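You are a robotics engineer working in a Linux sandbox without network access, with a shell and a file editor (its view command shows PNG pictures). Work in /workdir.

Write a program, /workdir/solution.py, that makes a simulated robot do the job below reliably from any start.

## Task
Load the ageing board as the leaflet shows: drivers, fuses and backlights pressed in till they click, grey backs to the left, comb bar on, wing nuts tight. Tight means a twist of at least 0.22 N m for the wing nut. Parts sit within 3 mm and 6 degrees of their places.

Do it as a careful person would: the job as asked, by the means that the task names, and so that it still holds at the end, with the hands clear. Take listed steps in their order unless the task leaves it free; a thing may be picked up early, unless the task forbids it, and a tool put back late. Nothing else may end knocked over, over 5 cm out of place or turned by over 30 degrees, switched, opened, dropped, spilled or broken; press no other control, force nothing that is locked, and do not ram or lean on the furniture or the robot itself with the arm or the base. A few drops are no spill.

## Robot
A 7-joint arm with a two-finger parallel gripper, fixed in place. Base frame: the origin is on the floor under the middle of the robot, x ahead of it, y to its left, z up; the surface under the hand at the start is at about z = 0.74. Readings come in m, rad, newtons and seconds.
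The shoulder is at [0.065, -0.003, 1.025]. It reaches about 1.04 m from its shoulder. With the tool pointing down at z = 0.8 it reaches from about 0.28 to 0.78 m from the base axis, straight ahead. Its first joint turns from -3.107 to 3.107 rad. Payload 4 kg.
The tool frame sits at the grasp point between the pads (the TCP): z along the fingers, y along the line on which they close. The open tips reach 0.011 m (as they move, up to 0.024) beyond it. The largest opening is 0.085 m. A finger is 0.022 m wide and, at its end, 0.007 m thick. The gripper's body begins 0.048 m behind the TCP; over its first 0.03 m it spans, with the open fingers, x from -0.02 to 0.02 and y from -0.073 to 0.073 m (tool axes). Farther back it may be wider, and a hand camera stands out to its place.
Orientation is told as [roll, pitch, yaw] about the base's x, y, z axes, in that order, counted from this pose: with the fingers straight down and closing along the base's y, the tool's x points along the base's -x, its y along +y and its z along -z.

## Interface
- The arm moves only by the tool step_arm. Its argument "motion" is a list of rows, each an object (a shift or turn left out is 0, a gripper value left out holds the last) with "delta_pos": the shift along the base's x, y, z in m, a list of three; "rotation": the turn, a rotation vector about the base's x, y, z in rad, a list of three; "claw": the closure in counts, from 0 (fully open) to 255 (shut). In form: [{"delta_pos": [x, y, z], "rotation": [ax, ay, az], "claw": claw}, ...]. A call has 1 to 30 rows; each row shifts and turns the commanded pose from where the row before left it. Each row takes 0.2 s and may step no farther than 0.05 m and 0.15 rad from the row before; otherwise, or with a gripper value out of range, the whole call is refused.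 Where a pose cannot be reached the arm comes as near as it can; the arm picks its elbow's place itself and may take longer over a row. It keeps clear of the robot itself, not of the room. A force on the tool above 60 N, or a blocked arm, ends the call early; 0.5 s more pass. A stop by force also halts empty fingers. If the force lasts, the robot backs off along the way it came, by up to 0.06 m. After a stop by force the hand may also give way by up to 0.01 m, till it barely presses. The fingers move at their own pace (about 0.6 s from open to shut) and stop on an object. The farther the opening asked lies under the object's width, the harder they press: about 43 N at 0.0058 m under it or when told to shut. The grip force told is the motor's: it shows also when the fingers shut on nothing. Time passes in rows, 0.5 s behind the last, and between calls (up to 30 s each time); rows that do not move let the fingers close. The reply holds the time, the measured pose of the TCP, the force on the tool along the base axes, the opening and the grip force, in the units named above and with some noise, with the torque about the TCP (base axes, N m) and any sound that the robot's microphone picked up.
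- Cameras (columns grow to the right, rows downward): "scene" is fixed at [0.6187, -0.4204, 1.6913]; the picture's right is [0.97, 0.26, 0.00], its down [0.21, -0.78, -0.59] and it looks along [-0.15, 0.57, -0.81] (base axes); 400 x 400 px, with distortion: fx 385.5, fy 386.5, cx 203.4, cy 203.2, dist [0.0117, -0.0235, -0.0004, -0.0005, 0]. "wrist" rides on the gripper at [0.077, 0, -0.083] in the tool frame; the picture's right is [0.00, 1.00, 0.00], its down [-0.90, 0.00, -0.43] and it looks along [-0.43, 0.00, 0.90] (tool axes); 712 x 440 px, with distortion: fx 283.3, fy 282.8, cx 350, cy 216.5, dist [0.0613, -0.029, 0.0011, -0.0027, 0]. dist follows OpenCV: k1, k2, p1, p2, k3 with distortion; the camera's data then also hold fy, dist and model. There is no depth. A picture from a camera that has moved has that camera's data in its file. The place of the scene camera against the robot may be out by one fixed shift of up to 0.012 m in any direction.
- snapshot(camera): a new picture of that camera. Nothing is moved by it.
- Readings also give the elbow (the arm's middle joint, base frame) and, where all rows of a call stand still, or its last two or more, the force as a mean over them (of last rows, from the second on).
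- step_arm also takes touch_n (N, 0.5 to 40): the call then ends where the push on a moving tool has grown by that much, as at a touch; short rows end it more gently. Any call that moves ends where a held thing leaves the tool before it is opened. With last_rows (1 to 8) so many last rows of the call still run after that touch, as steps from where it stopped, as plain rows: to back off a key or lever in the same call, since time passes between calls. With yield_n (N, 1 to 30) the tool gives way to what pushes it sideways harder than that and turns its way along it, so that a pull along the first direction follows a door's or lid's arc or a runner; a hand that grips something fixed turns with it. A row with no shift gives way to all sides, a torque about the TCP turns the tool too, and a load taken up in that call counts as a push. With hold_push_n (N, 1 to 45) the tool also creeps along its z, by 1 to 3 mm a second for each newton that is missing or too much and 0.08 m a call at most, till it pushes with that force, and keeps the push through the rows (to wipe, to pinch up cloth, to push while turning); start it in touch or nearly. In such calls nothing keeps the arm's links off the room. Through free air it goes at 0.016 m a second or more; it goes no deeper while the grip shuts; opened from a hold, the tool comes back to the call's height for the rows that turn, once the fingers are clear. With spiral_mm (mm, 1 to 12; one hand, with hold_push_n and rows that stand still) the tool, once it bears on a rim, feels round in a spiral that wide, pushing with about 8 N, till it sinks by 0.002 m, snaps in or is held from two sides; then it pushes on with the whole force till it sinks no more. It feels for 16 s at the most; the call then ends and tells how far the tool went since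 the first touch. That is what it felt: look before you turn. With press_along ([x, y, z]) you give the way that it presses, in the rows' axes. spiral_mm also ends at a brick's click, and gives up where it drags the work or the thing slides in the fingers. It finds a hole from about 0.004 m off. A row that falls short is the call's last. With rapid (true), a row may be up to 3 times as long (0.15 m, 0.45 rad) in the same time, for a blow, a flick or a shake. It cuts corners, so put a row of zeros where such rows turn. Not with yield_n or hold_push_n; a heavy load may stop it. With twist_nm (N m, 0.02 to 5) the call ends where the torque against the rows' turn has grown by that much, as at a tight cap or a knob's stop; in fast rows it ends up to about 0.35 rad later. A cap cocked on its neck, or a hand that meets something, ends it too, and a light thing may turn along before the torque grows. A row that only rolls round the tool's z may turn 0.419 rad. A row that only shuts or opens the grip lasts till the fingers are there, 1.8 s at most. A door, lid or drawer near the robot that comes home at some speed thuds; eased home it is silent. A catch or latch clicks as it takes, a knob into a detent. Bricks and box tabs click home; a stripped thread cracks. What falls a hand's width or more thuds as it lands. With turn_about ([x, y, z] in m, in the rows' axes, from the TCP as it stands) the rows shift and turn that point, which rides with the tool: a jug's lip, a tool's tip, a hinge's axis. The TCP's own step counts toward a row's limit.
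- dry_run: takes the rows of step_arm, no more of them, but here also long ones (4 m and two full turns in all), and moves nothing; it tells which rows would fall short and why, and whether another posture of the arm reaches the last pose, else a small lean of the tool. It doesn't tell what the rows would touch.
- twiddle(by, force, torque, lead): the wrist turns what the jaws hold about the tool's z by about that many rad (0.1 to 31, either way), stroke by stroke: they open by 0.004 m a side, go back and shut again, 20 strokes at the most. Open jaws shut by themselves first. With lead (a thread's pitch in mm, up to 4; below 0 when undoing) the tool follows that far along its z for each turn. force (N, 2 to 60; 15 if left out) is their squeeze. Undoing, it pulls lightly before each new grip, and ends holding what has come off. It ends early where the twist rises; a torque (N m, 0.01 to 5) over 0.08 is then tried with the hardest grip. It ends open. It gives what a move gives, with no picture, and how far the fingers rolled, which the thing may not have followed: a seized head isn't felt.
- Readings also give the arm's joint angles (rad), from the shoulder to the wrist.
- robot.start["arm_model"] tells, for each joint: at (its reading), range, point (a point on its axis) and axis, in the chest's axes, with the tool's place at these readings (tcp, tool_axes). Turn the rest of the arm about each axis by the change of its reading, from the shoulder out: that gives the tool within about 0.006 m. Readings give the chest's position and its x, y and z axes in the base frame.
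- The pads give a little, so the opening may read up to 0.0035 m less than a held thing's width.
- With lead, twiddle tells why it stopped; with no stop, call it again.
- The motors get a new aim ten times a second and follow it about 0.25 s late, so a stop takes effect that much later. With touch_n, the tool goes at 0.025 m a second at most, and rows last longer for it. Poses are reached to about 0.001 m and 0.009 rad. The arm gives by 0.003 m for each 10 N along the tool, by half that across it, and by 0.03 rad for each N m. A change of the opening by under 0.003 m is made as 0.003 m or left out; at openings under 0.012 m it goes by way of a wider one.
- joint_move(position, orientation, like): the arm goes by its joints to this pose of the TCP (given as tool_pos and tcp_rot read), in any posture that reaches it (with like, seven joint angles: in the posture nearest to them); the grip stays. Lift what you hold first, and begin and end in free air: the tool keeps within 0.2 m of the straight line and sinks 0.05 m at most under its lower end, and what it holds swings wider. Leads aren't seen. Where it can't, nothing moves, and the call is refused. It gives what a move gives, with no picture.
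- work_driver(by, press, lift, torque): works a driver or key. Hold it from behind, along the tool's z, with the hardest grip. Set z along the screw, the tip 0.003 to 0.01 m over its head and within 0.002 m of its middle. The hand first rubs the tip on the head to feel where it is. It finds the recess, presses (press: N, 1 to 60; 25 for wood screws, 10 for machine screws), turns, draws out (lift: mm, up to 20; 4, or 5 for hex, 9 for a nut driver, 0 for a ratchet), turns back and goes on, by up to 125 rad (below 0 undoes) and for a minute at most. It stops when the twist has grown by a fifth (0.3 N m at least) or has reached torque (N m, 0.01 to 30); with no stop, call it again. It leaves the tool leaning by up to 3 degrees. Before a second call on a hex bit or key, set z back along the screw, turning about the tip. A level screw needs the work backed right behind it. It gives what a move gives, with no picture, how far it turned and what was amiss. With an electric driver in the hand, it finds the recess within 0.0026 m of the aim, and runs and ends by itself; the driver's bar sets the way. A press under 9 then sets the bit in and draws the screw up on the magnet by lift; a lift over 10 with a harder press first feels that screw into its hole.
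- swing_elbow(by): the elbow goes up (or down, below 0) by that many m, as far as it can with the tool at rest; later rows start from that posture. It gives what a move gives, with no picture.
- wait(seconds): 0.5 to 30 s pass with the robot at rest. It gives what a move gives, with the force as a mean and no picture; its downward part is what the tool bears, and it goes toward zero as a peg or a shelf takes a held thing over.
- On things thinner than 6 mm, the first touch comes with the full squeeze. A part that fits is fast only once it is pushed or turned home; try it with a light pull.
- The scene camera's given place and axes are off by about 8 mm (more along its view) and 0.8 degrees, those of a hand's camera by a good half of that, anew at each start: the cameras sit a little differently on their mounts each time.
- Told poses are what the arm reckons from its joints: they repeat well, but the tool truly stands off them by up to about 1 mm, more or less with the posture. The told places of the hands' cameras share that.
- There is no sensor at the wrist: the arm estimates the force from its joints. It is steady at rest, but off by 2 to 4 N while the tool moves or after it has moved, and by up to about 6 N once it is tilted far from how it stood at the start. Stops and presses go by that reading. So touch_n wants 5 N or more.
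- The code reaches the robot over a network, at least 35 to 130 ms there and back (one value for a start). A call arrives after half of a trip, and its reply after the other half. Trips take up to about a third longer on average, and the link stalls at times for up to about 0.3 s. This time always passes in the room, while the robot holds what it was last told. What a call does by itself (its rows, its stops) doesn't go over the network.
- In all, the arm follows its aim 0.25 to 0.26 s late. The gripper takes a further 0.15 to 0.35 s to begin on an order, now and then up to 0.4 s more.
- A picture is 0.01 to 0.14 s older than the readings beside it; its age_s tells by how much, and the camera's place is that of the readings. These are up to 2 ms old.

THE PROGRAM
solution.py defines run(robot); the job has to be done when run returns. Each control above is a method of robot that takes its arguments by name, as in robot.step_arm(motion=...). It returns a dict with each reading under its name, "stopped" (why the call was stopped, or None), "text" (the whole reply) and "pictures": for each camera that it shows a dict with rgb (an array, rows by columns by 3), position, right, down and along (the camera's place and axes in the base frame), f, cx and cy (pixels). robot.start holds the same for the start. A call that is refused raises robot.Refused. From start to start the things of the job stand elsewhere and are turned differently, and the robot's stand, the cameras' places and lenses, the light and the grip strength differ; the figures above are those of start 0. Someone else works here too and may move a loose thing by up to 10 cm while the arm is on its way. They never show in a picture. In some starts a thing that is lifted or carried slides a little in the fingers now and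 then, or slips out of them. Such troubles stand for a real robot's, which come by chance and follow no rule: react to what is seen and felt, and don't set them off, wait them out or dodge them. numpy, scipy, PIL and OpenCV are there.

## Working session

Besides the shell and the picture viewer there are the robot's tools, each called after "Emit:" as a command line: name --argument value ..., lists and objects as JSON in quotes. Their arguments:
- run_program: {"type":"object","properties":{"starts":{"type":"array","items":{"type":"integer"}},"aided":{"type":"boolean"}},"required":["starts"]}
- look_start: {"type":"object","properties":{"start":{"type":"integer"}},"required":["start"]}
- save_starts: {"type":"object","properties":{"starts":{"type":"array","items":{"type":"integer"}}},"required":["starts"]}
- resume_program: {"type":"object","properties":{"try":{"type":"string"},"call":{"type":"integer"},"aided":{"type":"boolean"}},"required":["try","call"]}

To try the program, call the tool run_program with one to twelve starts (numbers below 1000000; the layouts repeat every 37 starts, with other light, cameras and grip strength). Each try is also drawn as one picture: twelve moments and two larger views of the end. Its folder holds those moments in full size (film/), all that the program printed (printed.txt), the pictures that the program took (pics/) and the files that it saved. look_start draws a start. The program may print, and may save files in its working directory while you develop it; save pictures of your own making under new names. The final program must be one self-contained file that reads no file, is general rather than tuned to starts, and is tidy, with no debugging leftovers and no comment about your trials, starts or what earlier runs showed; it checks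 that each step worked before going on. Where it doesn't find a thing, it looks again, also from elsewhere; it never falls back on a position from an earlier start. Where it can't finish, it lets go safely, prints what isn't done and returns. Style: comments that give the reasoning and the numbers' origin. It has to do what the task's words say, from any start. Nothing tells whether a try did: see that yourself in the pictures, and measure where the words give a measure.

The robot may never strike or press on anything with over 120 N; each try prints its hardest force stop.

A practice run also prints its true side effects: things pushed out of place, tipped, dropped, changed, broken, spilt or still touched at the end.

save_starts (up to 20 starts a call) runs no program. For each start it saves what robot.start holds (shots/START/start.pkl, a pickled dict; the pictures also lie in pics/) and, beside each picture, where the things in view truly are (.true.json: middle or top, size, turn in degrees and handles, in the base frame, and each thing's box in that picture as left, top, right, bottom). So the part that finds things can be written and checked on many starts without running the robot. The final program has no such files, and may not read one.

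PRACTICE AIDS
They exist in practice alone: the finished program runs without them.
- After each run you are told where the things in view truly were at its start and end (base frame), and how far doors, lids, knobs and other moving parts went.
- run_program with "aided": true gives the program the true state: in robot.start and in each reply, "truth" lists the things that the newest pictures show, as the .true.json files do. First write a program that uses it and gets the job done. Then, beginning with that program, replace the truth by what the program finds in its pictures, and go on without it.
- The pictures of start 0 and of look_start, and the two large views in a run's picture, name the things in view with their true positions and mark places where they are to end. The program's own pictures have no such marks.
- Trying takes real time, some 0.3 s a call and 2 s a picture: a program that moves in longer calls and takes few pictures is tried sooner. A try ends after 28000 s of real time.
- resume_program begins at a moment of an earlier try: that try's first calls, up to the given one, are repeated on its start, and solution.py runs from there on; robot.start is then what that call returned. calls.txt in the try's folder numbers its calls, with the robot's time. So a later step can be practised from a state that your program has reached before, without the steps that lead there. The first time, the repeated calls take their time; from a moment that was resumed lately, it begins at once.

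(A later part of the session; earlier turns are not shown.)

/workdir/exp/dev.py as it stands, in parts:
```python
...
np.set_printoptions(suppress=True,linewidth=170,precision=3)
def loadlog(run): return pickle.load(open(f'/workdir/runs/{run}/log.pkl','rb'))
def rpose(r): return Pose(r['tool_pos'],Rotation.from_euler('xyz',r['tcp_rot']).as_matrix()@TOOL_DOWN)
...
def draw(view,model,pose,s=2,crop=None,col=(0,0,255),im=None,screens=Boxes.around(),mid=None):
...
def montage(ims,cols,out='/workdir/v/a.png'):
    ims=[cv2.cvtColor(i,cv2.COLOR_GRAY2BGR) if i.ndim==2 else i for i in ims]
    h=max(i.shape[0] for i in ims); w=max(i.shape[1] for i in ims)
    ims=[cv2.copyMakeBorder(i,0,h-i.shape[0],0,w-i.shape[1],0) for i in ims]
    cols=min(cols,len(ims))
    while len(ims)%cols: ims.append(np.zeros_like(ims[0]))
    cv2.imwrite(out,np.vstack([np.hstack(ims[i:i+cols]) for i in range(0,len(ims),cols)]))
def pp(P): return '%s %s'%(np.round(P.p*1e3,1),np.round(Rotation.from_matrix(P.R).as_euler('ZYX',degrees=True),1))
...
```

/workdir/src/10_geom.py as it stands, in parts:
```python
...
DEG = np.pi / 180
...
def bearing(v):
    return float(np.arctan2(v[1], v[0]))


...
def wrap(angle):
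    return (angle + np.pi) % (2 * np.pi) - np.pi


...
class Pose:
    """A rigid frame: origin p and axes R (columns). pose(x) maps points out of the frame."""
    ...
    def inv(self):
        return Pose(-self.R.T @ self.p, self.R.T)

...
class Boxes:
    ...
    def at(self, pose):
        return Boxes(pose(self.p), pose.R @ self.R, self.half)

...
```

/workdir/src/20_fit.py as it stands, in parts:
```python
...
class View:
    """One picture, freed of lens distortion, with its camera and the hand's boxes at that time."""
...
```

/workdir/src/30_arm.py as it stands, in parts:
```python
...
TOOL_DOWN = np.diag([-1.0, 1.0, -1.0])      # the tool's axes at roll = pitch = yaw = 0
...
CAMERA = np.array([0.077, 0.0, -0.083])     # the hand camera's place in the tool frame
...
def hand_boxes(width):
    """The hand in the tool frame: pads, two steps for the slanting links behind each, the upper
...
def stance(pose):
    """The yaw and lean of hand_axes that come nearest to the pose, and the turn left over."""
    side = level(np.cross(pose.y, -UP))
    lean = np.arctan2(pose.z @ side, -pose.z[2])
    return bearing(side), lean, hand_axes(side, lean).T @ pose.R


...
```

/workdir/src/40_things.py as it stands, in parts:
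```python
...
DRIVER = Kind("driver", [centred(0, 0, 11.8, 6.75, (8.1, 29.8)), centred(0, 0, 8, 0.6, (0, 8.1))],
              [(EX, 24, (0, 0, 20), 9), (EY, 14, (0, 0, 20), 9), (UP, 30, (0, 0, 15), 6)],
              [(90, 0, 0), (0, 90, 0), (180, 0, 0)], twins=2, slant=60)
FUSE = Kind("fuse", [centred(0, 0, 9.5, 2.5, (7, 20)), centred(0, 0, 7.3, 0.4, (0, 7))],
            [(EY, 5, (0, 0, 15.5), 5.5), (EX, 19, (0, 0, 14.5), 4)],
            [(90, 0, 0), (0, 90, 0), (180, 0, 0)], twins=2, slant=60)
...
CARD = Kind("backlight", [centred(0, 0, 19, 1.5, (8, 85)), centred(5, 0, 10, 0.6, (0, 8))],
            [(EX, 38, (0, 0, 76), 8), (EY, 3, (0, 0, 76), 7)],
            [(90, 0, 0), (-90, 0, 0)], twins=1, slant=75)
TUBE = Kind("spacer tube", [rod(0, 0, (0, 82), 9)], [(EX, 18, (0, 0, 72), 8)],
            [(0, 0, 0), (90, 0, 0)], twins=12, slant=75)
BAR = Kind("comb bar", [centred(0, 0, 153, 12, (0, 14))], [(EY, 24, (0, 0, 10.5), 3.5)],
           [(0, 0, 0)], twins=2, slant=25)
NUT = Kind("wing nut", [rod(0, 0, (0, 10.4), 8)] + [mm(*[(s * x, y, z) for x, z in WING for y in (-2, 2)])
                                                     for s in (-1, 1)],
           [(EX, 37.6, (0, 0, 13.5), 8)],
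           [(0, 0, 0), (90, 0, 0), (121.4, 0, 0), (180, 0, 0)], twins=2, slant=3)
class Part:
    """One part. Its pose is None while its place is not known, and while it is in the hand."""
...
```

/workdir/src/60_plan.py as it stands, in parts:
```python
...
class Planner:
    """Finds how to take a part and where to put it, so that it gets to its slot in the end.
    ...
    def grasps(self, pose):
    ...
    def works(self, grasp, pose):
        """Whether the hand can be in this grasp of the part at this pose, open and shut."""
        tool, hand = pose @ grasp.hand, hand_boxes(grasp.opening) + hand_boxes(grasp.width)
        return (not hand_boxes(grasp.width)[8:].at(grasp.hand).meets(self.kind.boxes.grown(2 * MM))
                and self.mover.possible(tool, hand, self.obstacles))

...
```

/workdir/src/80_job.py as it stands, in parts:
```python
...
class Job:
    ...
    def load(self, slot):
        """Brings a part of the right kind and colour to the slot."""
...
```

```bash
        return self.clicked() and self.arm.pose.p[2] < tool.p[2] + 2.5 * MM

    def clicked(self):
        return "snap" in self.arm.sounds or "click" in self.arm.sounds

    def slide_on(self, tool, slot):
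        """A tube or the bar goes down the studs till it rests."""
        if self.enter(tool, slot):
            self.arm.lower(tool.p[2] - 2 * MM, 10)
            self.arm.press(12)
        return self.arm.pose.p[2] < tool.p[2] + 2 * MM

    def screw_on(self, tool, slot):
        raise Trouble("not yet")

    def install(self, slot, home):
        part, arm = self.part, self.arm
        method = {TUBE: self.slide_on, BAR: self.slide_on, NUT: self.screw_on}.get(slot.kind, self.plug)
        for _ in range(3):
            tool = self.line_up(slot, home)
            if method(tool, slot):
                self.let_go(home)
                part.fitted = True
                pose, share = self.eyes.refit(self.eyes.shoot(), part, 1, 2)
                return
            arm.ease_off()
            arm.move(arm.aim.raised(tool.p[2] + slot.depth + self.CLEAR - arm.aim.p[2]), step=0.01)
        raise Trouble("it does not go in")

    def load(self, slot):
        """Brings a part of the right kind and colour to the slot."""
        spare = [p for p in self.bench.parts if (p.kind, p.colour, p.fitted) == (slot.kind, slot.colour, False)]
        part = min(spare, key=lambda p: p.pose is None)
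        last_seen, trouble = None, Trouble("it needs too many regrasps")
        for _ in range(7):
            try:
                if part.pose is None:
                    self.eyes.find(part, last_seen)
                grasp, goal, is_home = Planner(self.mover, part).plan(self.bench.board @ slot.pose)
                self.pick(part, grasp)
                if is_home:
                    return self.install(slot, goal)
                self.set_down(goal)
                last_seen, part.pose = part.middle, None
            except Lost as lost:
                trouble, last_seen = lost, lost.place
                self.part = part.pose = None
                self.arm.grip(self.arm.width + 8 * MM)
                self.arm.move(self.arm.aim.raised(self.HOVER), step=0.015)
        raise trouble

    def work(self):
        self.eyes.survey()
        slots = leaflet_steps(self.bench.zone_colours)
        self.undone = [slot.name for slot in slots]
        for part in self.bench.parts:
            if part.pose is None:
                self.eyes.find(part)
        for slot in slots:
            self.load(slot)
            self.undone.remove(slot.name)

    def finish(self):
        """Puts back whatever is still held, and takes the hand up out of the way."""
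        if self.part:
            self.set_down(self.origin)
        self.arm.move(self.arm.aim.raised(max(0, self.bench.table + 0.25 - self.arm.aim.p[2])))


def run(robot):
    job = Job(robot)
    for step in (job.work, job.finish):
        try:
            step()
        except Trouble as trouble:
            print(f"Stopped: {trouble}.")
    print("Not done: " + ", ".join(job.undone) if job.undone else "The board is loaded.")
E
python - <<'E'
s=open('/workdir/src/10_geom.py').read()
s=s.replace('''    """A step did not come out as it should."""
''','''    """A step did not come out as it should."""


class Lost(Trouble):
    """A part is not where it should be. `place` is where it was last known to be."""

    def __init__(self, part, place):
        super().__init__(f"the {part.kind.name} is not where it should be")
        self.place = place
''')
open('/workdir/src/10_geom.py','w').write(s)
s=open('/workdir/src/40_things.py').read()
s=s.replace('''        self.twins = [''','''        self.lies = self.rests + [np.eye(3)] * ((0, 0, 0) not in rests)       # a holder keeps it upright
        self.twins = [''')
open('/workdir/src/40_things.py','w').write(s)
E
cat > exp/dbg.py <<'E'


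# ---- development logging (not part of the final program)
import pickle, time, traceback
np.set_printoptions(suppress=True, precision=2, linewidth=200)
_F=open('log.txt','w'); LOG=[]; _N=[0]; _T0=time.process_time(); JOB=[None]
def note(*a):
    print(*a,file=_F); _F.flush()
def pp(P): return 'None' if P is None else '%s %s'%(np.round(P.p*1e3,1),np.round(Rotation.from_matrix(P.R).as_euler('ZYX',degrees=True),1))
import warnings; warnings.filterwarnings('ignore',message='Gimbal')
def _st(o):
    if isinstance(o,Pose): return ('Pose',o.p,o.R)
    return o
_call=Arm.call
def _dbg(self,name,**a):
    s=_call(self,name,**a); r=self.reply; _N[0]+=1
    known=('mean force','time_s','tool_pos','tcp_rot','contact_force','wrist_torque','width','grasp_force','joint angles','elbow','chest','joints allow')
    extra=[l[:200] for l in r['text'].split('\n') if not l.startswith(known)]
    extra=[('touch' if 'changed by as much as was asked' in l else l) for l in extra]
    e=(self.pose.p-self.aim.p)*1e3; er=turn_between(self.aim.R,self.pose.R)/DEG
    note('    #%d %s%s t=%.0f p=%s e=%s er=%s F=%s Tz=%s w=%.1f'%(_N[0],len(a['motion']) if 'motion' in a else name,{k:v for k,v in a.items() if k not in('motion','position','orientation','like','press_along')} or '',r['time_s'],np.round(np.array(r['tool_pos'])*1e3,1),e.round(1),er.round(1),self.force,r['wrist_torque'][2],r['width']*1e3),extra or '')
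    return s
Arm.call=_dbg
class _Rob:
    def __init__(s,r): s._r=r
    def __getattr__(s,k): return getattr(s._r,k)
    def snapshot(s,**k):
        r=s._r.snapshot(**k); _N[0]+=1; s.truth=r.get('truth'); return r
_shoot=Eyes.shoot
def _sh(self):
    v=_shoot(self); v.n=_N[0]; v.truth=self.arm.robot.truth
    b=self.bench; j=JOB[0]
    LOG.append(dict(n=v.n,gain=self.gain,mount=_st(self.mount),tool=_st(self.arm.pose),width=self.arm.width,truth=v.truth,q=self.arm.reply['joint angles'],
        fix=[_st(x) for x in (b.board,b.plate,b.rack,b.leaflet)],table=b.table,rim=b.rim,zones=b.zone_colours,specks=(b.specks.astype('f4'),b.speck_colours.astype('i1')),
        parts=[(p.kind.name,p.colour,_st(p.pose),p.fitted) for p in b.parts],held=(j.part.kind.name,_st(j.held)) if j.part else None))
    note('    #%d picture'%v.n)
    return v
Eyes.shoot=_sh
WORD={'driver':'driver','fuse':'fuse','backlight':'backlight','spacer tube':'tube','comb bar':'comb','wing nut':'nut'}
def vs(view,kind,pose):
    ts=[t for t in (view.truth or []) if WORD[kind.name] in t['name']]
    if not ts or pose is None: return ''
    t=min(ts,key=lambda t:np.linalg.norm(np.array(t['centre'])-pose(kind.middle)))
    return 'TRUTH %s d=%s tilt %s/%.0f yaw %s'%(t['name'][:9],((np.array(t['centre'])-pose(kind.middle))*1e3).round(1),t['tilt'],pose.tilt/DEG,t['yaw'])
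def _wrap(cls,name,after=None,before=None):
    f=getattr(cls,name)
    def g(*a,**k):
        if before: note(before(*a,**k))
        t=time.process_time()
        try: r=f(*a,**k)
        except Trouble as e:
            note('  !! %s.%s: %r'%(cls.__name__,name,e)); raise
        if after: note(after(r,*a,**k),'(%.1fs)'%(time.process_time()-t))
        return r
    setattr(cls,name,g)
_wrap(Bench,'calibrate',lambda r,s,v:'CAL mount %s board %s'%(pp(r),pp(s.board)))
_wrap(Eyes,'survey',lambda r,s:'SURVEY %s specks %d cards %s'%([pp(s.bench.board.inv()@x) for x in (s.bench.plate,s.bench.rack,s.bench.leaflet)],len(s.bench.specks),[p.colour[0]+('' if p.pose.y@s.bench.board.x<0 else '!') for p in s.bench.parts if p.kind is CARD]))
_wrap(Eyes,'match',lambda r,s,v,p,h:'  match #%d %s %s n=%d score %.2f %s %s'%(v[0].n,p.colour,p.kind.name,len(h),r[0],pp(r[1]),vs(v[-1],p.kind,r[1])))
_wrap(Eyes,'examine',before=lambda s,p,pt,*a,**k:'  examine for %s %s at %s'%(p.colour,p.kind.name,(pt*1e3).round()))
_wrap(Eyes,'refit',lambda r,s,v,p,*a,**k:'  refit #%d %s share %.2f moved %s rot %s %s'%(v.n,p.kind.name,r[1],((r[0](p.kind.middle)-p.middle)*1e3).round(1),(turn_between(p.pose.R,r[0].R)/DEG).round(1),vs(v,p.kind,r[0])))
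_wrap(Eyes,'board_near',lambda r,s,v,slot,l:'  board_near #%d d=%s'%(v.n,(((r@slot.pose).p-(s.bench.board@slot.pose).p)*1e3).round(1)))
_wrap(Eyes,'in_hand',lambda r,s,v,k,h:'  in_hand #%d foot d(tool)=%s rot %s shares %s %s'%(v.n,((r.p-h.p)*1e3).round(1),(turn_between(h.R,r.R)/DEG).round(1),np.round(_SH[-2:],2),vs(v,k,s.arm.pose@r)))
_SH=[]; _fp=fit_pose
def fit_pose(*a,**k):
    r=_fp(*a,**k); _SH.append(r[1]); return r
def _plan(r,s,home):
    g,end,ish=r; a=s.part.pose@g.hand; b=end@g.hand
    return '  plan %s w=%.0f open=%.0f pick yaw %.0f lean %.0f -> %s yaw %.0f lean %.0f at %s tilt %.0f hand %s'%(s.kind.name,g.width*1e3,g.opening*1e3,wrap(stance(a)[0]-bearing(a.p))/DEG,stance(a)[1]/DEG,'HOME' if ish else 'stage',wrap(stance(b)[0]-bearing(b.p))/DEG,stance(b)[1]/DEG,(end.p*1e3).round(),end.tilt/DEG,(g.hand.p*1e3).round(1))
_wrap(Planner,'plan',_plan)
_wrap(Job,'load',before=lambda s,slot:'== %s'%slot.name)
_wrap(Job,'pick'); _wrap(Job,'install'); _wrap(Mover,'go')
_wrap(Job,'line_up',lambda r,s,*a:'  line_up tool home %s'%(r.p*1e3).round(1))
for _m in ('plug','slide_on','screw_on'): _wrap(Job,_m,lambda r,s,tool,slot:'  seat %s %s d=%s'%(slot.name,r,((s.arm.pose.p-tool.p)*1e3).round(1)))
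_init=Job.__init__
def _ji(self,robot):
    _init(self,_Rob(robot)); JOB[0]=self
Job.__init__=_ji
_run=run
def run(robot):
    try: _run(robot)
    except Exception:
        note(traceback.format_exc()); print(traceback.format_exc()[-600:])
    note('END cpu %.0f'%(time.process_time()-_T0))
    pickle.dump(LOG,open('log.pkl','wb'))
E
cat > mk.sh <<'E'
#!/bin/sh
# mk.sh [extra files]: development build with logging
cd /workdir && cat src/*.py exp/dbg.py "$@" > solution.py && python -m pyflakes solution.py 2>/dev/null | head; python -m py_compile solution.py
E
chmod +x mk.sh; ./mk.sh; wc -l src/*.py | tail -1
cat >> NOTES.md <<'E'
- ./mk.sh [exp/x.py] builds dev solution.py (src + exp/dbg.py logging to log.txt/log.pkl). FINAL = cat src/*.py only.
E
```

```text
 1542 total
```

Emit:
run_program --starts '[0]' --aided true

```text
start 0: the program ran to its end; ended at 132 s after 70 calls; force stops 0; side effects: none; picture: runs/011_start0/film.png
truly, at the start (base frame, m): blue comb bar middle [0.437, 0.048, 0.747], turned -55.0 degrees; silver spacer tube middle [0.754, 0.097, 0.785], turned -45.0 degrees; silver spacer tube middle [0.811, 0.04, 0.785], turned -45.0 degrees; white plug-in backlight middle [0.282, 0.453, 0.786], turned -45.0 degrees; white plug-in backlight middle [0.291, 0.551, 0.786], turned -45.0 degrees; white plug-in backlight middle [0.277, 0.353, 0.786], turned -45.0 degrees; green plug-in backlight middle [0.185, 0.445, 0.786], turned -45.0 degrees; green plug-in backlight middle [0.383, 0.459, 0.786], turned -45.0 degrees; green plug-in backlight middle [0.236, 0.499, 0.786], turned -45.0 degrees; orange plug-in backlight middle [0.337, 0.505, 0.786], turned -45.0 degrees; orange plug-in backlight middle [0.33, 0.406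, 0.786], turned -45.0 degrees; orange plug-in backlight middle [0.231, 0.399, 0.786], turned -45.0 degrees; green driver block middle [0.571, 0.034, 0.747], turned -110.0 degrees; orange driver block middle [0.818, -0.12, 0.747], turned 20.0 degrees; white driver block middle [0.709, 0.126, 0.75], turned -110.0 degrees; purple fuse middle [0.668, 0.032, 0.757], turned -45.0 degrees
truly, at the end (base frame, m): blue comb bar middle [0.437, 0.048, 0.747], turned -55.0 degrees; silver spacer tube middle [0.754, 0.097, 0.785], turned -45.0 degrees; silver spacer tube middle [0.811, 0.04, 0.785], turned -45.0 degrees; white plug-in backlight middle [0.282, 0.453, 0.786], turned -45.0 degrees; white plug-in backlight middle [0.291, 0.551, 0.786], turned -45.0 degrees; white plug-in backlight middle [0.277, 0.353, 0.786], turned -45.0 degrees; green plug-in backlight middle [0.185, 0.445, 0.786], turned -45.0 degrees; green plug-in backlight middle [0.383, 0.459, 0.786], turned -45.0 degrees; green plug-in backlight middle [0.236, 0.499, 0.786], turned -45.0 degrees; orange plug-in backlight middle [0.337, 0.505, 0.786], turned -45.0 degrees; orange plug-in backlight middle [0.33, 0.406, 0.786], turned -45.0 degrees; orange plug-in backlight middle [0.231, 0.399, 0.786], turned -45.0 degrees; green driver block middle [0.571, 0.034, 0.747], turned -110.0 degrees; orange driver block middle [0.818, -0.12, 0.747], turned 20.0 degrees; white driver block middle [0.709, 0.126, 0.75], turned -110.0 degrees; purple fuse middle [0.668, 0.032, 0.757], turned -45.0 degrees
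Stopped: there is no clear way for the hand.
Not done: white driver, green driver, orange driver, fuse of the white zone, fuse of the green zone, fuse of the orange zone, white backlight 1, white backlight 2, white backlight 3, green backlight 1, green backlight 2, green backlight 3, orange backlight 1, orange backlight 2, orange backlight 3, left spacer tube, right spacer tube, comb bar, left wing nut, right wing nut
```

```bash
cd /workdir && cut -c1-230 runs/011_start0/log.txt | grep -v picture | tail -62
```

```text
    #1 1 t=1 p=[ 219.3  305.4 1140. ] e=[-0.6  0.2 -0. ] er=[0. 0. 0.] F=[2.6 1.6 1.4] Tz=-0.15 w=85.3 
    #2 joint_move t=8 p=[ 463.3   83.9 1189.7] e=[ 243.5 -221.3   49.7] er=[  22.2    1.9 -168.4] F=[ 1.9  3.2 -0.3] Tz=-0.15 w=85.3 
    #4 15 t=12 p=[ 180.1  297.7 1056.1] e=[-0.2 -0.4 -0.6] er=[-0.1  0.2 -0.3] F=[2.7 2.2 3.5] Tz=0.08 w=85.3 
    #6 8 t=14 p=[ 361.4  425.9 1056.6] e=[0.5 0.1 0.1] er=[-0.   0.3  0.1] F=[ 4.5 -0.1  2.3] Tz=0.02 w=85.3 
    #8 8 t=17 p=[ 518.6  272.4 1055.6] e=[-0.  -0.4 -0.6] er=[0.3 0.1 0. ] F=[2.8 1.9 0.6] Tz=-0.08 w=85.3 
    #10 8 t=19 p=[ 357.8  127.9 1056.4] e=[-0.7  0.3  0. ] er=[-0.1 -0.3  0.2] F=[2.3 0.5 0.9] Tz=0.02 w=85.3 
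    #12 8 t=22 p=[ 509.6   -0.9 1056.3] e=[0.1 0.  0.2] er=[0.  0.3 0.2] F=[0.7 2.8 1.6] Tz=-0.08 w=85.3 
    #14 9 t=24 p=[ 681.   151.7 1056.4] e=[-0.1  0.3  0.5] er=[-0.1 -0.  -0.1] F=[0.9 1.5 1.6] Tz=-0.08 w=85.3 
    #16 6 t=26 p=[ 764.    23.8 1048.8] e=[0.3 0.6 0.8] er=[ 0.3  0.  -0. ] F=[1.7 3.1 1. ] Tz=-0.31 w=85.3 
    #18 7 t=28 p=[ 652.  -127.3 1056.4] e=[-0.5 -0.2  0.6] er=[-0.1 -0.1 -0.2] F=[3.5 2.3 0.7] Tz=-0.18 w=85.3 
    #20 24 t=34 p=[418.1 340.3 863.9] e=[0.1 0.3 0.7] er=[-0.3 -0.2 -0.1] F=[ 0.5  2.9 -2.4] Tz=-0.45 w=85.3 
    #22 9 t=37 p=[515.4 243.5 910.2] e=[-0.2  1.   2.2] er=[ 0.4 -0.1  0.1] F=[ 3.   2.6 -0.3] Tz=0.08 w=85.3 
    #24 14 t=40 p=[464.  184.6 873.6] e=[0.1 0.1 1.6] er=[-0.1 -0.3 -0.1] F=[1.  2.4 1.6] Tz=0.03 w=85.3 
    #26 14 t=44 p=[522.2 236.2 907.6] e=[ 0.3 -0.  -0.4] er=[-0.   0.3  0. ] F=[ 4.2  1.2 -1.7] Tz=-0.25 w=85.3 
    #28 7 t=46 p=[597.8 160.6 865. ] e=[-0.2  0.4  0.8] er=[ 0.2 -0.2  0. ] F=[2.3 0.5 3. ] Tz=0.27 w=85.3 
CAL mount [ 0.2 -0.6 -4. ] [-0.  -0.1  0.3] board [523.2 241.2 761.5] [-45.  -0.  -0.] (0.4s)
SURVEY ['[305.  -12.5 -17.1] [-0.  0.  0.]', '[-320.2  -20.   -17.4] [ 0. -0.  0.]', '[-80.9 151.7 -22.1] [ 3.8 -0.   0. ]'] specks 738 cards ['w', 'o', 'g', 'o', 'w', 'o', 'g', 'g', 'w'] (3.8s)
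  examine for blue comb bar at [436.  50. 740.]
    #30 20 t=53 p=[321.9 143.6 890.4] e=[-0.5 -0.4 -0.8] er=[ 0.2 -0.1  0.1] F=[3.  1.3 1.4] Tz=0.02 w=85.3 
    #32 6 t=55 p=[459.3  52.5 890.2] e=[ 0.9 -0.5 -1. ] er=[0.3 0.1 0.1] F=[2.7 2.8 0.7] Tz=0.08 w=85.3 
    #34 6 t=57 p=[346.6 -67.  890.9] e=[-0.2 -0.4 -0.3] er=[0.1 0.  0. ] F=[ 1.9  2.5 -0.5] Tz=-0.02 w=85.3 
  match #31 blue comb bar n=517 score 0.95 [437.2  48.8 739.4] [125.    0.1   0.9] TRUTH blue comb d=[-0.3 -0.9  0.6] tilt 0/1 yaw -55.0 (0.1s)
  examine for orange driver at [ 819. -122.  740.]
    #36 13 t=60 p=[724.7 -25.4 816.5] e=[ 0.   1.  -0.4] er=[ 0.   0.3 -0.2] F=[2.  3.6 2.2] Tz=-0.3 w=85.3 
    #38 5 t=63 p=[ 801.9 -118.   816.7] e=[ 0.4  0.9 -0.2] er=[ 0.   0.1 -0.1] F=[ 2.9  1.6 -0.5] Tz=-0.07 w=85.3 
    #40 5 t=65 p=[ 701.7 -185.7  816.2] e=[ 0.6 -0.5 -0.7] er=[ 0.   0.1 -0.1] F=[2.2 2.6 1.4] Tz=-0.14 w=85.3 
  match #37 orange driver n=47 score 0.94 [ 813.9 -105.4  747. ] [19.9 -0.7 91.1] TRUTH orange dr d=[-0.9 -0.6  0.3] tilt 90/91 yaw 20.0 (0.6s)
  match #37 white driver n=3 score 0.27 [ 835.5 -107.1  753.4] [ 15.7  83.4 172.8] TRUTH orange dr d=[-3.9 -7.1 -4.7] tilt 90/97 yaw 20.0 (0.6s)
  match #37 white wing nut n=3 score 0.21 [ 813.9 -105.8  755. ] [ 42.   -1.3 112.8]  (0.6s)
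  examine for green driver at [570.  34. 740.]
    #42 15 t=71 p=[457.8 107.5 816.6] e=[-0.2 -0.2 -0.3] er=[-0.1 -0.1  0.1] F=[2.2 2.2 1.1] Tz=-0.02 w=85.3 
    #44 5 t=73 p=[551.7  33.  816.3] e=[-0.5  0.1 -0.6] er=[-0.1 -0.1 -0. ] F=[ 1.   2.2 -0.5] Tz=-0.14 w=85.3 
    #46 5 t=76 p=[467.9 -52.7 815.7] e=[ 0.4 -0.1 -1.2] er=[-0.1 -0.  -0. ] F=[3.9 2.3 1.9] Tz=-0.2 w=85.3 
  match #43 green driver n=37 score 0.95 [585.   30.1 747.2] [-110.     0.8   90.8] TRUTH green dri d=[ 0.  -1.2 -0. ] tilt 90/91 yaw -110.0 (0.6s)
  examine for white driver at [622. -85. 740.]
    #48 3 t=78 p=[525.6   8.1 817.7] e=[-0.1 -1.2  0.8] er=[-0.2 -0.2  0.2] F=[3.  1.8 0.6] Tz=-0.17 w=85.3 
    #50 5 t=81 p=[603.8 -82.1 816.7] e=[ 0.2  0.3 -0.2] er=[-0.1  0.  -0.3] F=[1.5 1.9 1.8] Tz=-0.15 w=85.3 
    #52 5 t=83 p=[ 503.6 -149.2  817.2] e=[-0.4  0.6  0.3] er=[-0.1 -0.2 -0.3] F=[ 1.2  1.5 -0.4] Tz=-0.24 w=85.3 
  match #49 white driver n=31 score 0.30 [620.2 -96.  748.6] [165.2   1.2  91.2] TRUTH green dri d=[-53.1 115.6  -1.3] tilt 90/91 yaw -110.0 (0.6s)
  match #49 white wing nut n=31 score 0.84 [611.8 -80.3 748. ] [80.4 -0.1 89.5]  (0.6s)
  examine for white driver at [702. 132. 740.]
    #54 14 t=88 p=[565.4 206.8 856.9] e=[ 0.1 -0.1 -0.2] er=[-0.3  0.2 -0.1] F=[2.3 1.8 1.8] Tz=-0.13 w=85.3 
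    #56 1 t=88 p=[565.6 206.5 890.4] e=[ 0.3 -0.4  0.4] er=[-0.1  0.  -0. ] F=[3.  2.2 0.4] Tz=-0.11 w=85.3 
    #57 6 t=90 p=[692.9 129.7 889.3] e=[ 0.6 -0.1 -0.7] er=[-0.1  0.2 -0. ] F=[1.2 2.1 1.8] Tz=-0.07 w=85.3 
    #58 1 t=91 p=[692.4 129.7 857.5] e=[ 0.1 -0.1  0.4] er=[-0.1  0.2 -0. ] F=[3.  1.9 1.2] Tz=-0.05 w=85.3 
    #60 1 t=92 p=[692.6 129.5 890.5] e=[ 0.3 -0.3  0.5] er=[-0.2  0.  -0. ] F=[1.2 2.8 0.2] Tz=-0.16 w=85.3 
    #61 6 t=94 p=[602.   11.9 890.5] e=[ 0.2 -0.1  0.5] er=[ 0.3 -0.2  0. ] F=[2.7 2.2 0.7] Tz=-0.12 w=85.3 
    #62 1 t=95 p=[601.6  12.1 857.3] e=[-0.2  0.1  0.2] er=[ 0.2 -0.1  0. ] F=[2.8 4.1 2.2] Tz=-0.05 w=85.3 
  match #55 white driver n=37 score 0.89 [722.6 122.4 752.3] [-110.2   -2.8   99.9] TRUTH white dri d=[ 0.2 -1.3  0.2] tilt 99/100 yaw -110.0 (0.6s)
  match #55 white wing nut n=37 score 0.31 [701.  117.8 749.5] [157.8  -4.   88.7]  (0.6s)
  examine for white wing nut at [710. -83. 744.]
    #64 3 t=97 p=[612.2   8.5 821.6] e=[-0.4 -0.5  0.3] er=[ 0.2 -0.   0.2] F=[1.9 2.1 1.7] Tz=-0.03 w=85.3 
    #66 5 t=99 p=[692.2 -81.9 820.9] e=[-0.  -0.7 -0.4] er=[0.2 0.1 0.2] F=[1.  2.8 2.6] Tz=-0.08 w=85.3 
    #68 5 t=101 p=[ 594.1 -150.3  822.1] e=[0.2 0.2 0.8] er=[ 0.  -0.2  0. ] F=[2.  1.9 1. ] Tz=-0.15 w=85.3 
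  match #65 white wing nut n=25 score 0.88 [699.9 -78.  751.6] [ 67.4 -18.   89.8]  (0.6s)
== white driver
  plan driver w=30 open=36 pick yaw 60 lean -30 -> stage yaw -90 lean -27 at [ 78. 505. 747.] tilt 90 hand [-1.2 22.2 15. ] (28.1s)
  !! Mover.go: Trouble('there is no clear way for the hand')
  !! Job.pick: Trouble('there is no clear way for the hand')
  !! Job.load: Trouble('there is no clear way for the hand')
    #70 4 t=132 p=[ 593.7 -150.4  989.1] e=[-0.2  0.  -0.9] er=[-0.  0.  0.] F=[0.9 2.1 1.9] Tz=-0.14 w=85.3 
END cpu 39
```

```bash
cd /workdir && cat >> exp/dev.py <<'E'
import json
from PIL import Image
KINDS={k.name:k for k in (DRIVER,FUSE,CARD,TUBE,BAR,NUT)}
def _ps(o): return None if o is None else Pose(o[1],o[2])
def entry(run,n):
    return [e for e in loadlog(run) if e['n']<=n][-1]
def picture(run,n):
    for m in (n,n+1):
        f=f'/workdir/runs/{run}/pics/{m+1:03d}_wrist'
        if glob.glob(f+'.json'):
            d=json.load(open(f+'.json')); d['rgb']=np.array(Image.open(f+'.png').convert('RGB')); return d
    raise IOError(n)
def view_of(run,e,mount=None):
    if isinstance(e,int): e=entry(run,e)
    v=View(picture(run,e['n']),hand_boxes(e['width'])[:9].at(_ps(e['tool'])),e['gain'],mount or _ps(e['mount'])); v.n=e['n']; v.truth=e['truth']; return v
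class FakeRobot:
    class Refused(Exception): pass
    def __init__(s,k=0): s.start=pickle.load(open(f'/workdir/shots/{k}/start.pkl','rb'))
def state(run,n):
    e=entry(run,n); j=Job(FakeRobot()); b=j.bench
    b.board,b.plate,b.rack,b.leaflet=map(_ps,e['fix']); b.table=e['table']; b.rim=e['rim']; b.zone_colours=e['zones']
    b.specks,b.speck_colours=e['specks'][0].astype(float),e['specks'][1].astype(int)
    for name,col,pose,fit_ in e['parts']:
        p=Part(KINDS[name],col,_ps(pose)); p.fitted=fit_; b.parts.append(p)
    t=_ps(e['tool']); j.arm.aim=t; j.arm.reply=dict(j.arm.reply,tool_pos=t.p,tcp_rot=Rotation.from_matrix(t.R@TOOL_DOWN).as_euler('xyz'),width=e['width'])
    j.eyes.mount=_ps(e['mount'])
    if e['held']: j.held=_ps(e['held'][1])
    return j
def bgr(v,s=1): return cv2.resize(np.clip(v.rgb[:,:,::-1],0,255).astype('u1'),None,fx=s,fy=s,interpolation=cv2.INTER_AREA if s<1 else cv2.INTER_CUBIC)
E
ls runs/011_start0/pics | sed -n 5,10p; cat > exp/t5.py <<'E'
exec(open('/workdir/exp/dev.py').read())
R='011_start0'
j=state(R,69); b=j.bench
part=[p for p in b.parts if p.kind is DRIVER and p.colour=='white'][0]
print(pp(b.board.inv()@part.pose),len(b.specks)); print((b.board.inv()(b.specks)*1e3).round()[:,:2].astype(int).tolist())
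montage([draw(view_of(R,n),DRIVER.model,part.pose,s=1.5,crop=200) for n in (55,59,63)],3)
import cProfile,pstats
pr=cProfile.Profile(); pr.enable()
P=Planner(j.mover,part); g=P.grasps(part.pose); print(len(g)); ok=[x for x in g if P.works(x,part.pose)]; print(len(ok))
pr.disable(); pstats.Stats(pr).sort_stats('cumtime').print_stats(8)
for x in sorted(ok,key=lambda x:x.cost)[:12]:
    a=part.pose@x.hand; print(round(x.cost,2),x.width,x.opening,round(wrap(stance(a)[0]-bearing(a.p))/DEG),round(stance(a)[1]/DEG))
E
python exp/t5.py | cut -c1-900
```

```text
004_wrist.json
004_wrist.png
006_wrist.json
006_wrist.png
009_wrist.json
009_wrist.png
[225.1  56.9  -9.2] [-65.2  -2.8  99.9] 53
[[-256, -236], [-252, -236], [-248, -236], [-244, -236], [-240, -236], [-236, -236], [-232, -236], [-228, -236], [368, -112], [360, -108], [364, -108], [368, -108], [372, -108], [360, -104], [364, -104], [368, -104], [372, -104], [356, -100], [360, -100], [356, -96], [360, -96], [352, -92], [356, -92], [360, -92], [356, -88], [360, -88], [364, -88], [356, -84], [360, -84], [364, -84], [-112, 8], [20, 8], [-112, 12], [-96, 12], [-96, 16], [-96, 20], [-112, 24], [-112, 28], [-108, 44], [-128, 56], [-116, 56], [-108, 56], [-100, 56], [-84, 56], [-76, 56], [-68, 56], [96, 56], [100, 56], [112, 56], [115, -57], [119, 35], [119, 40], [119, 46]]
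352
5
         228547 function calls in 0.243 seconds

   Ordered by: cumulative time
   List reduced from 170 to 8 due to restriction <8>

   ncalls  tottime  percall  cumtime  percall filename:lineno(function)
      352    0.002    0.000    0.177    0.001 /workdir/src/60_plan.py:96(works)
      352    0.001    0.000    0.122    0.000 /workdir/src/60_plan.py:11(possible)
      709    0.051    0.000    0.122    0.000 /workdir/src/10_geom.py:176(meets)
        1    0.003    0.003    0.065    0.065 /workdir/src/60_plan.py:75(grasps)
       10    0.000    0.000    0.030    0.003 /workdir/src/30_arm.py:105(posture)


0.39 0.024 0.034 -31 5
0.41 0.024 0.034 -31 10
0.89 0.024 0.0295 -31 5
0.91 0.024 0.0295 -31 10
2.84 0.03 0.0355 60 -30
```

View /workdir/v/a.png

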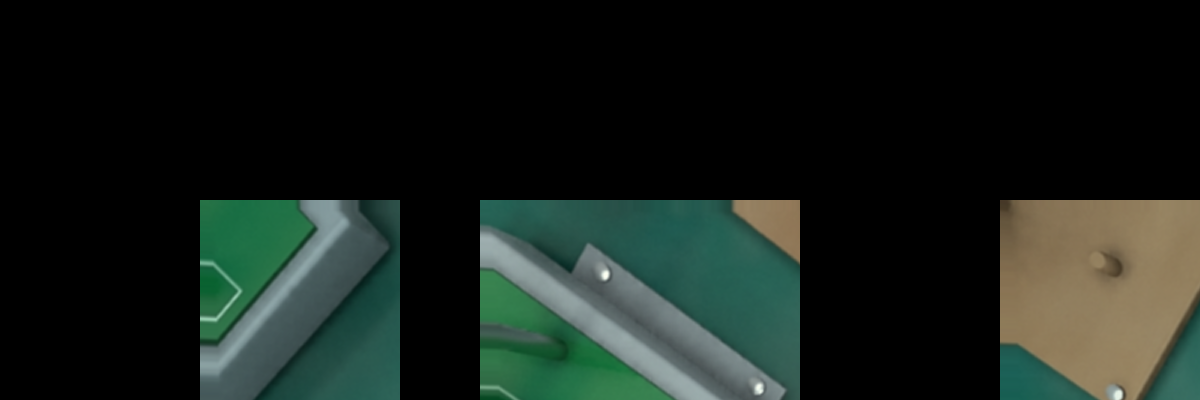

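```bash
cd /workdir && ls runs/011_start0/pics | grep wrist.png | tr '\n' ' '; python - <<'E'
s=open('/workdir/exp/dev.py').read()
i=s.index('def picture(run,n)'); j=s.index('def view_of')
s=s[:i]+'''@functools.lru_cache(None)
def _pics(run): return [(f[:-5],json.load(open(f))) for f in sorted(glob.glob(f'/workdir/runs/{run}/pics/*_wrist.json'))[1:]]
def picture(run,n):
    L=loadlog(run); k=[e['n'] for e in L].index(n); P=_pics(run)
    f,d=P[k] if len(P)==len(L) else min(P,key=lambda p:np.linalg.norm(p[1]['position']-_ps(L[k]['tool'])(CAMERA)))
    assert np.linalg.norm(d['position']-_ps(L[k]['tool'])(CAMERA))<0.003
    return dict(d,rgb=np.array(Image.open(f+'.png').convert('RGB')))
'''+s[j:]
s=s.replace("def loadlog(run)","@functools.lru_cache(None)\ndef loadlog(run)")
open('/workdir/exp/dev.py','w').write(s)
exec(s); print(len(loadlog('011_start0')),len(_pics('011_start0')))
E
python exp/t5.py >/dev/null
```

```text
000_wrist.png 004_wrist.png 006_wrist.png 009_wrist.png 011_wrist.png 013_wrist.png 016_wrist.png 018_wrist.png 020_wrist.png 023_wrist.png 026_wrist.png 028_wrist.png 031_wrist.png 033_wrist.png 036_wrist.png 039_wrist.png 041_wrist.png 043_wrist.png 046_wrist.png 048_wrist.png 050_wrist.png 053_wrist.png 055_wrist.png 057_wrist.png 060_wrist.png 062_wrist.png 064_wrist.png 067_wrist.png 071_wrist.png 076_wrist.png 078_wrist.png 081_wrist.png 083_wrist.png 32 32
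```

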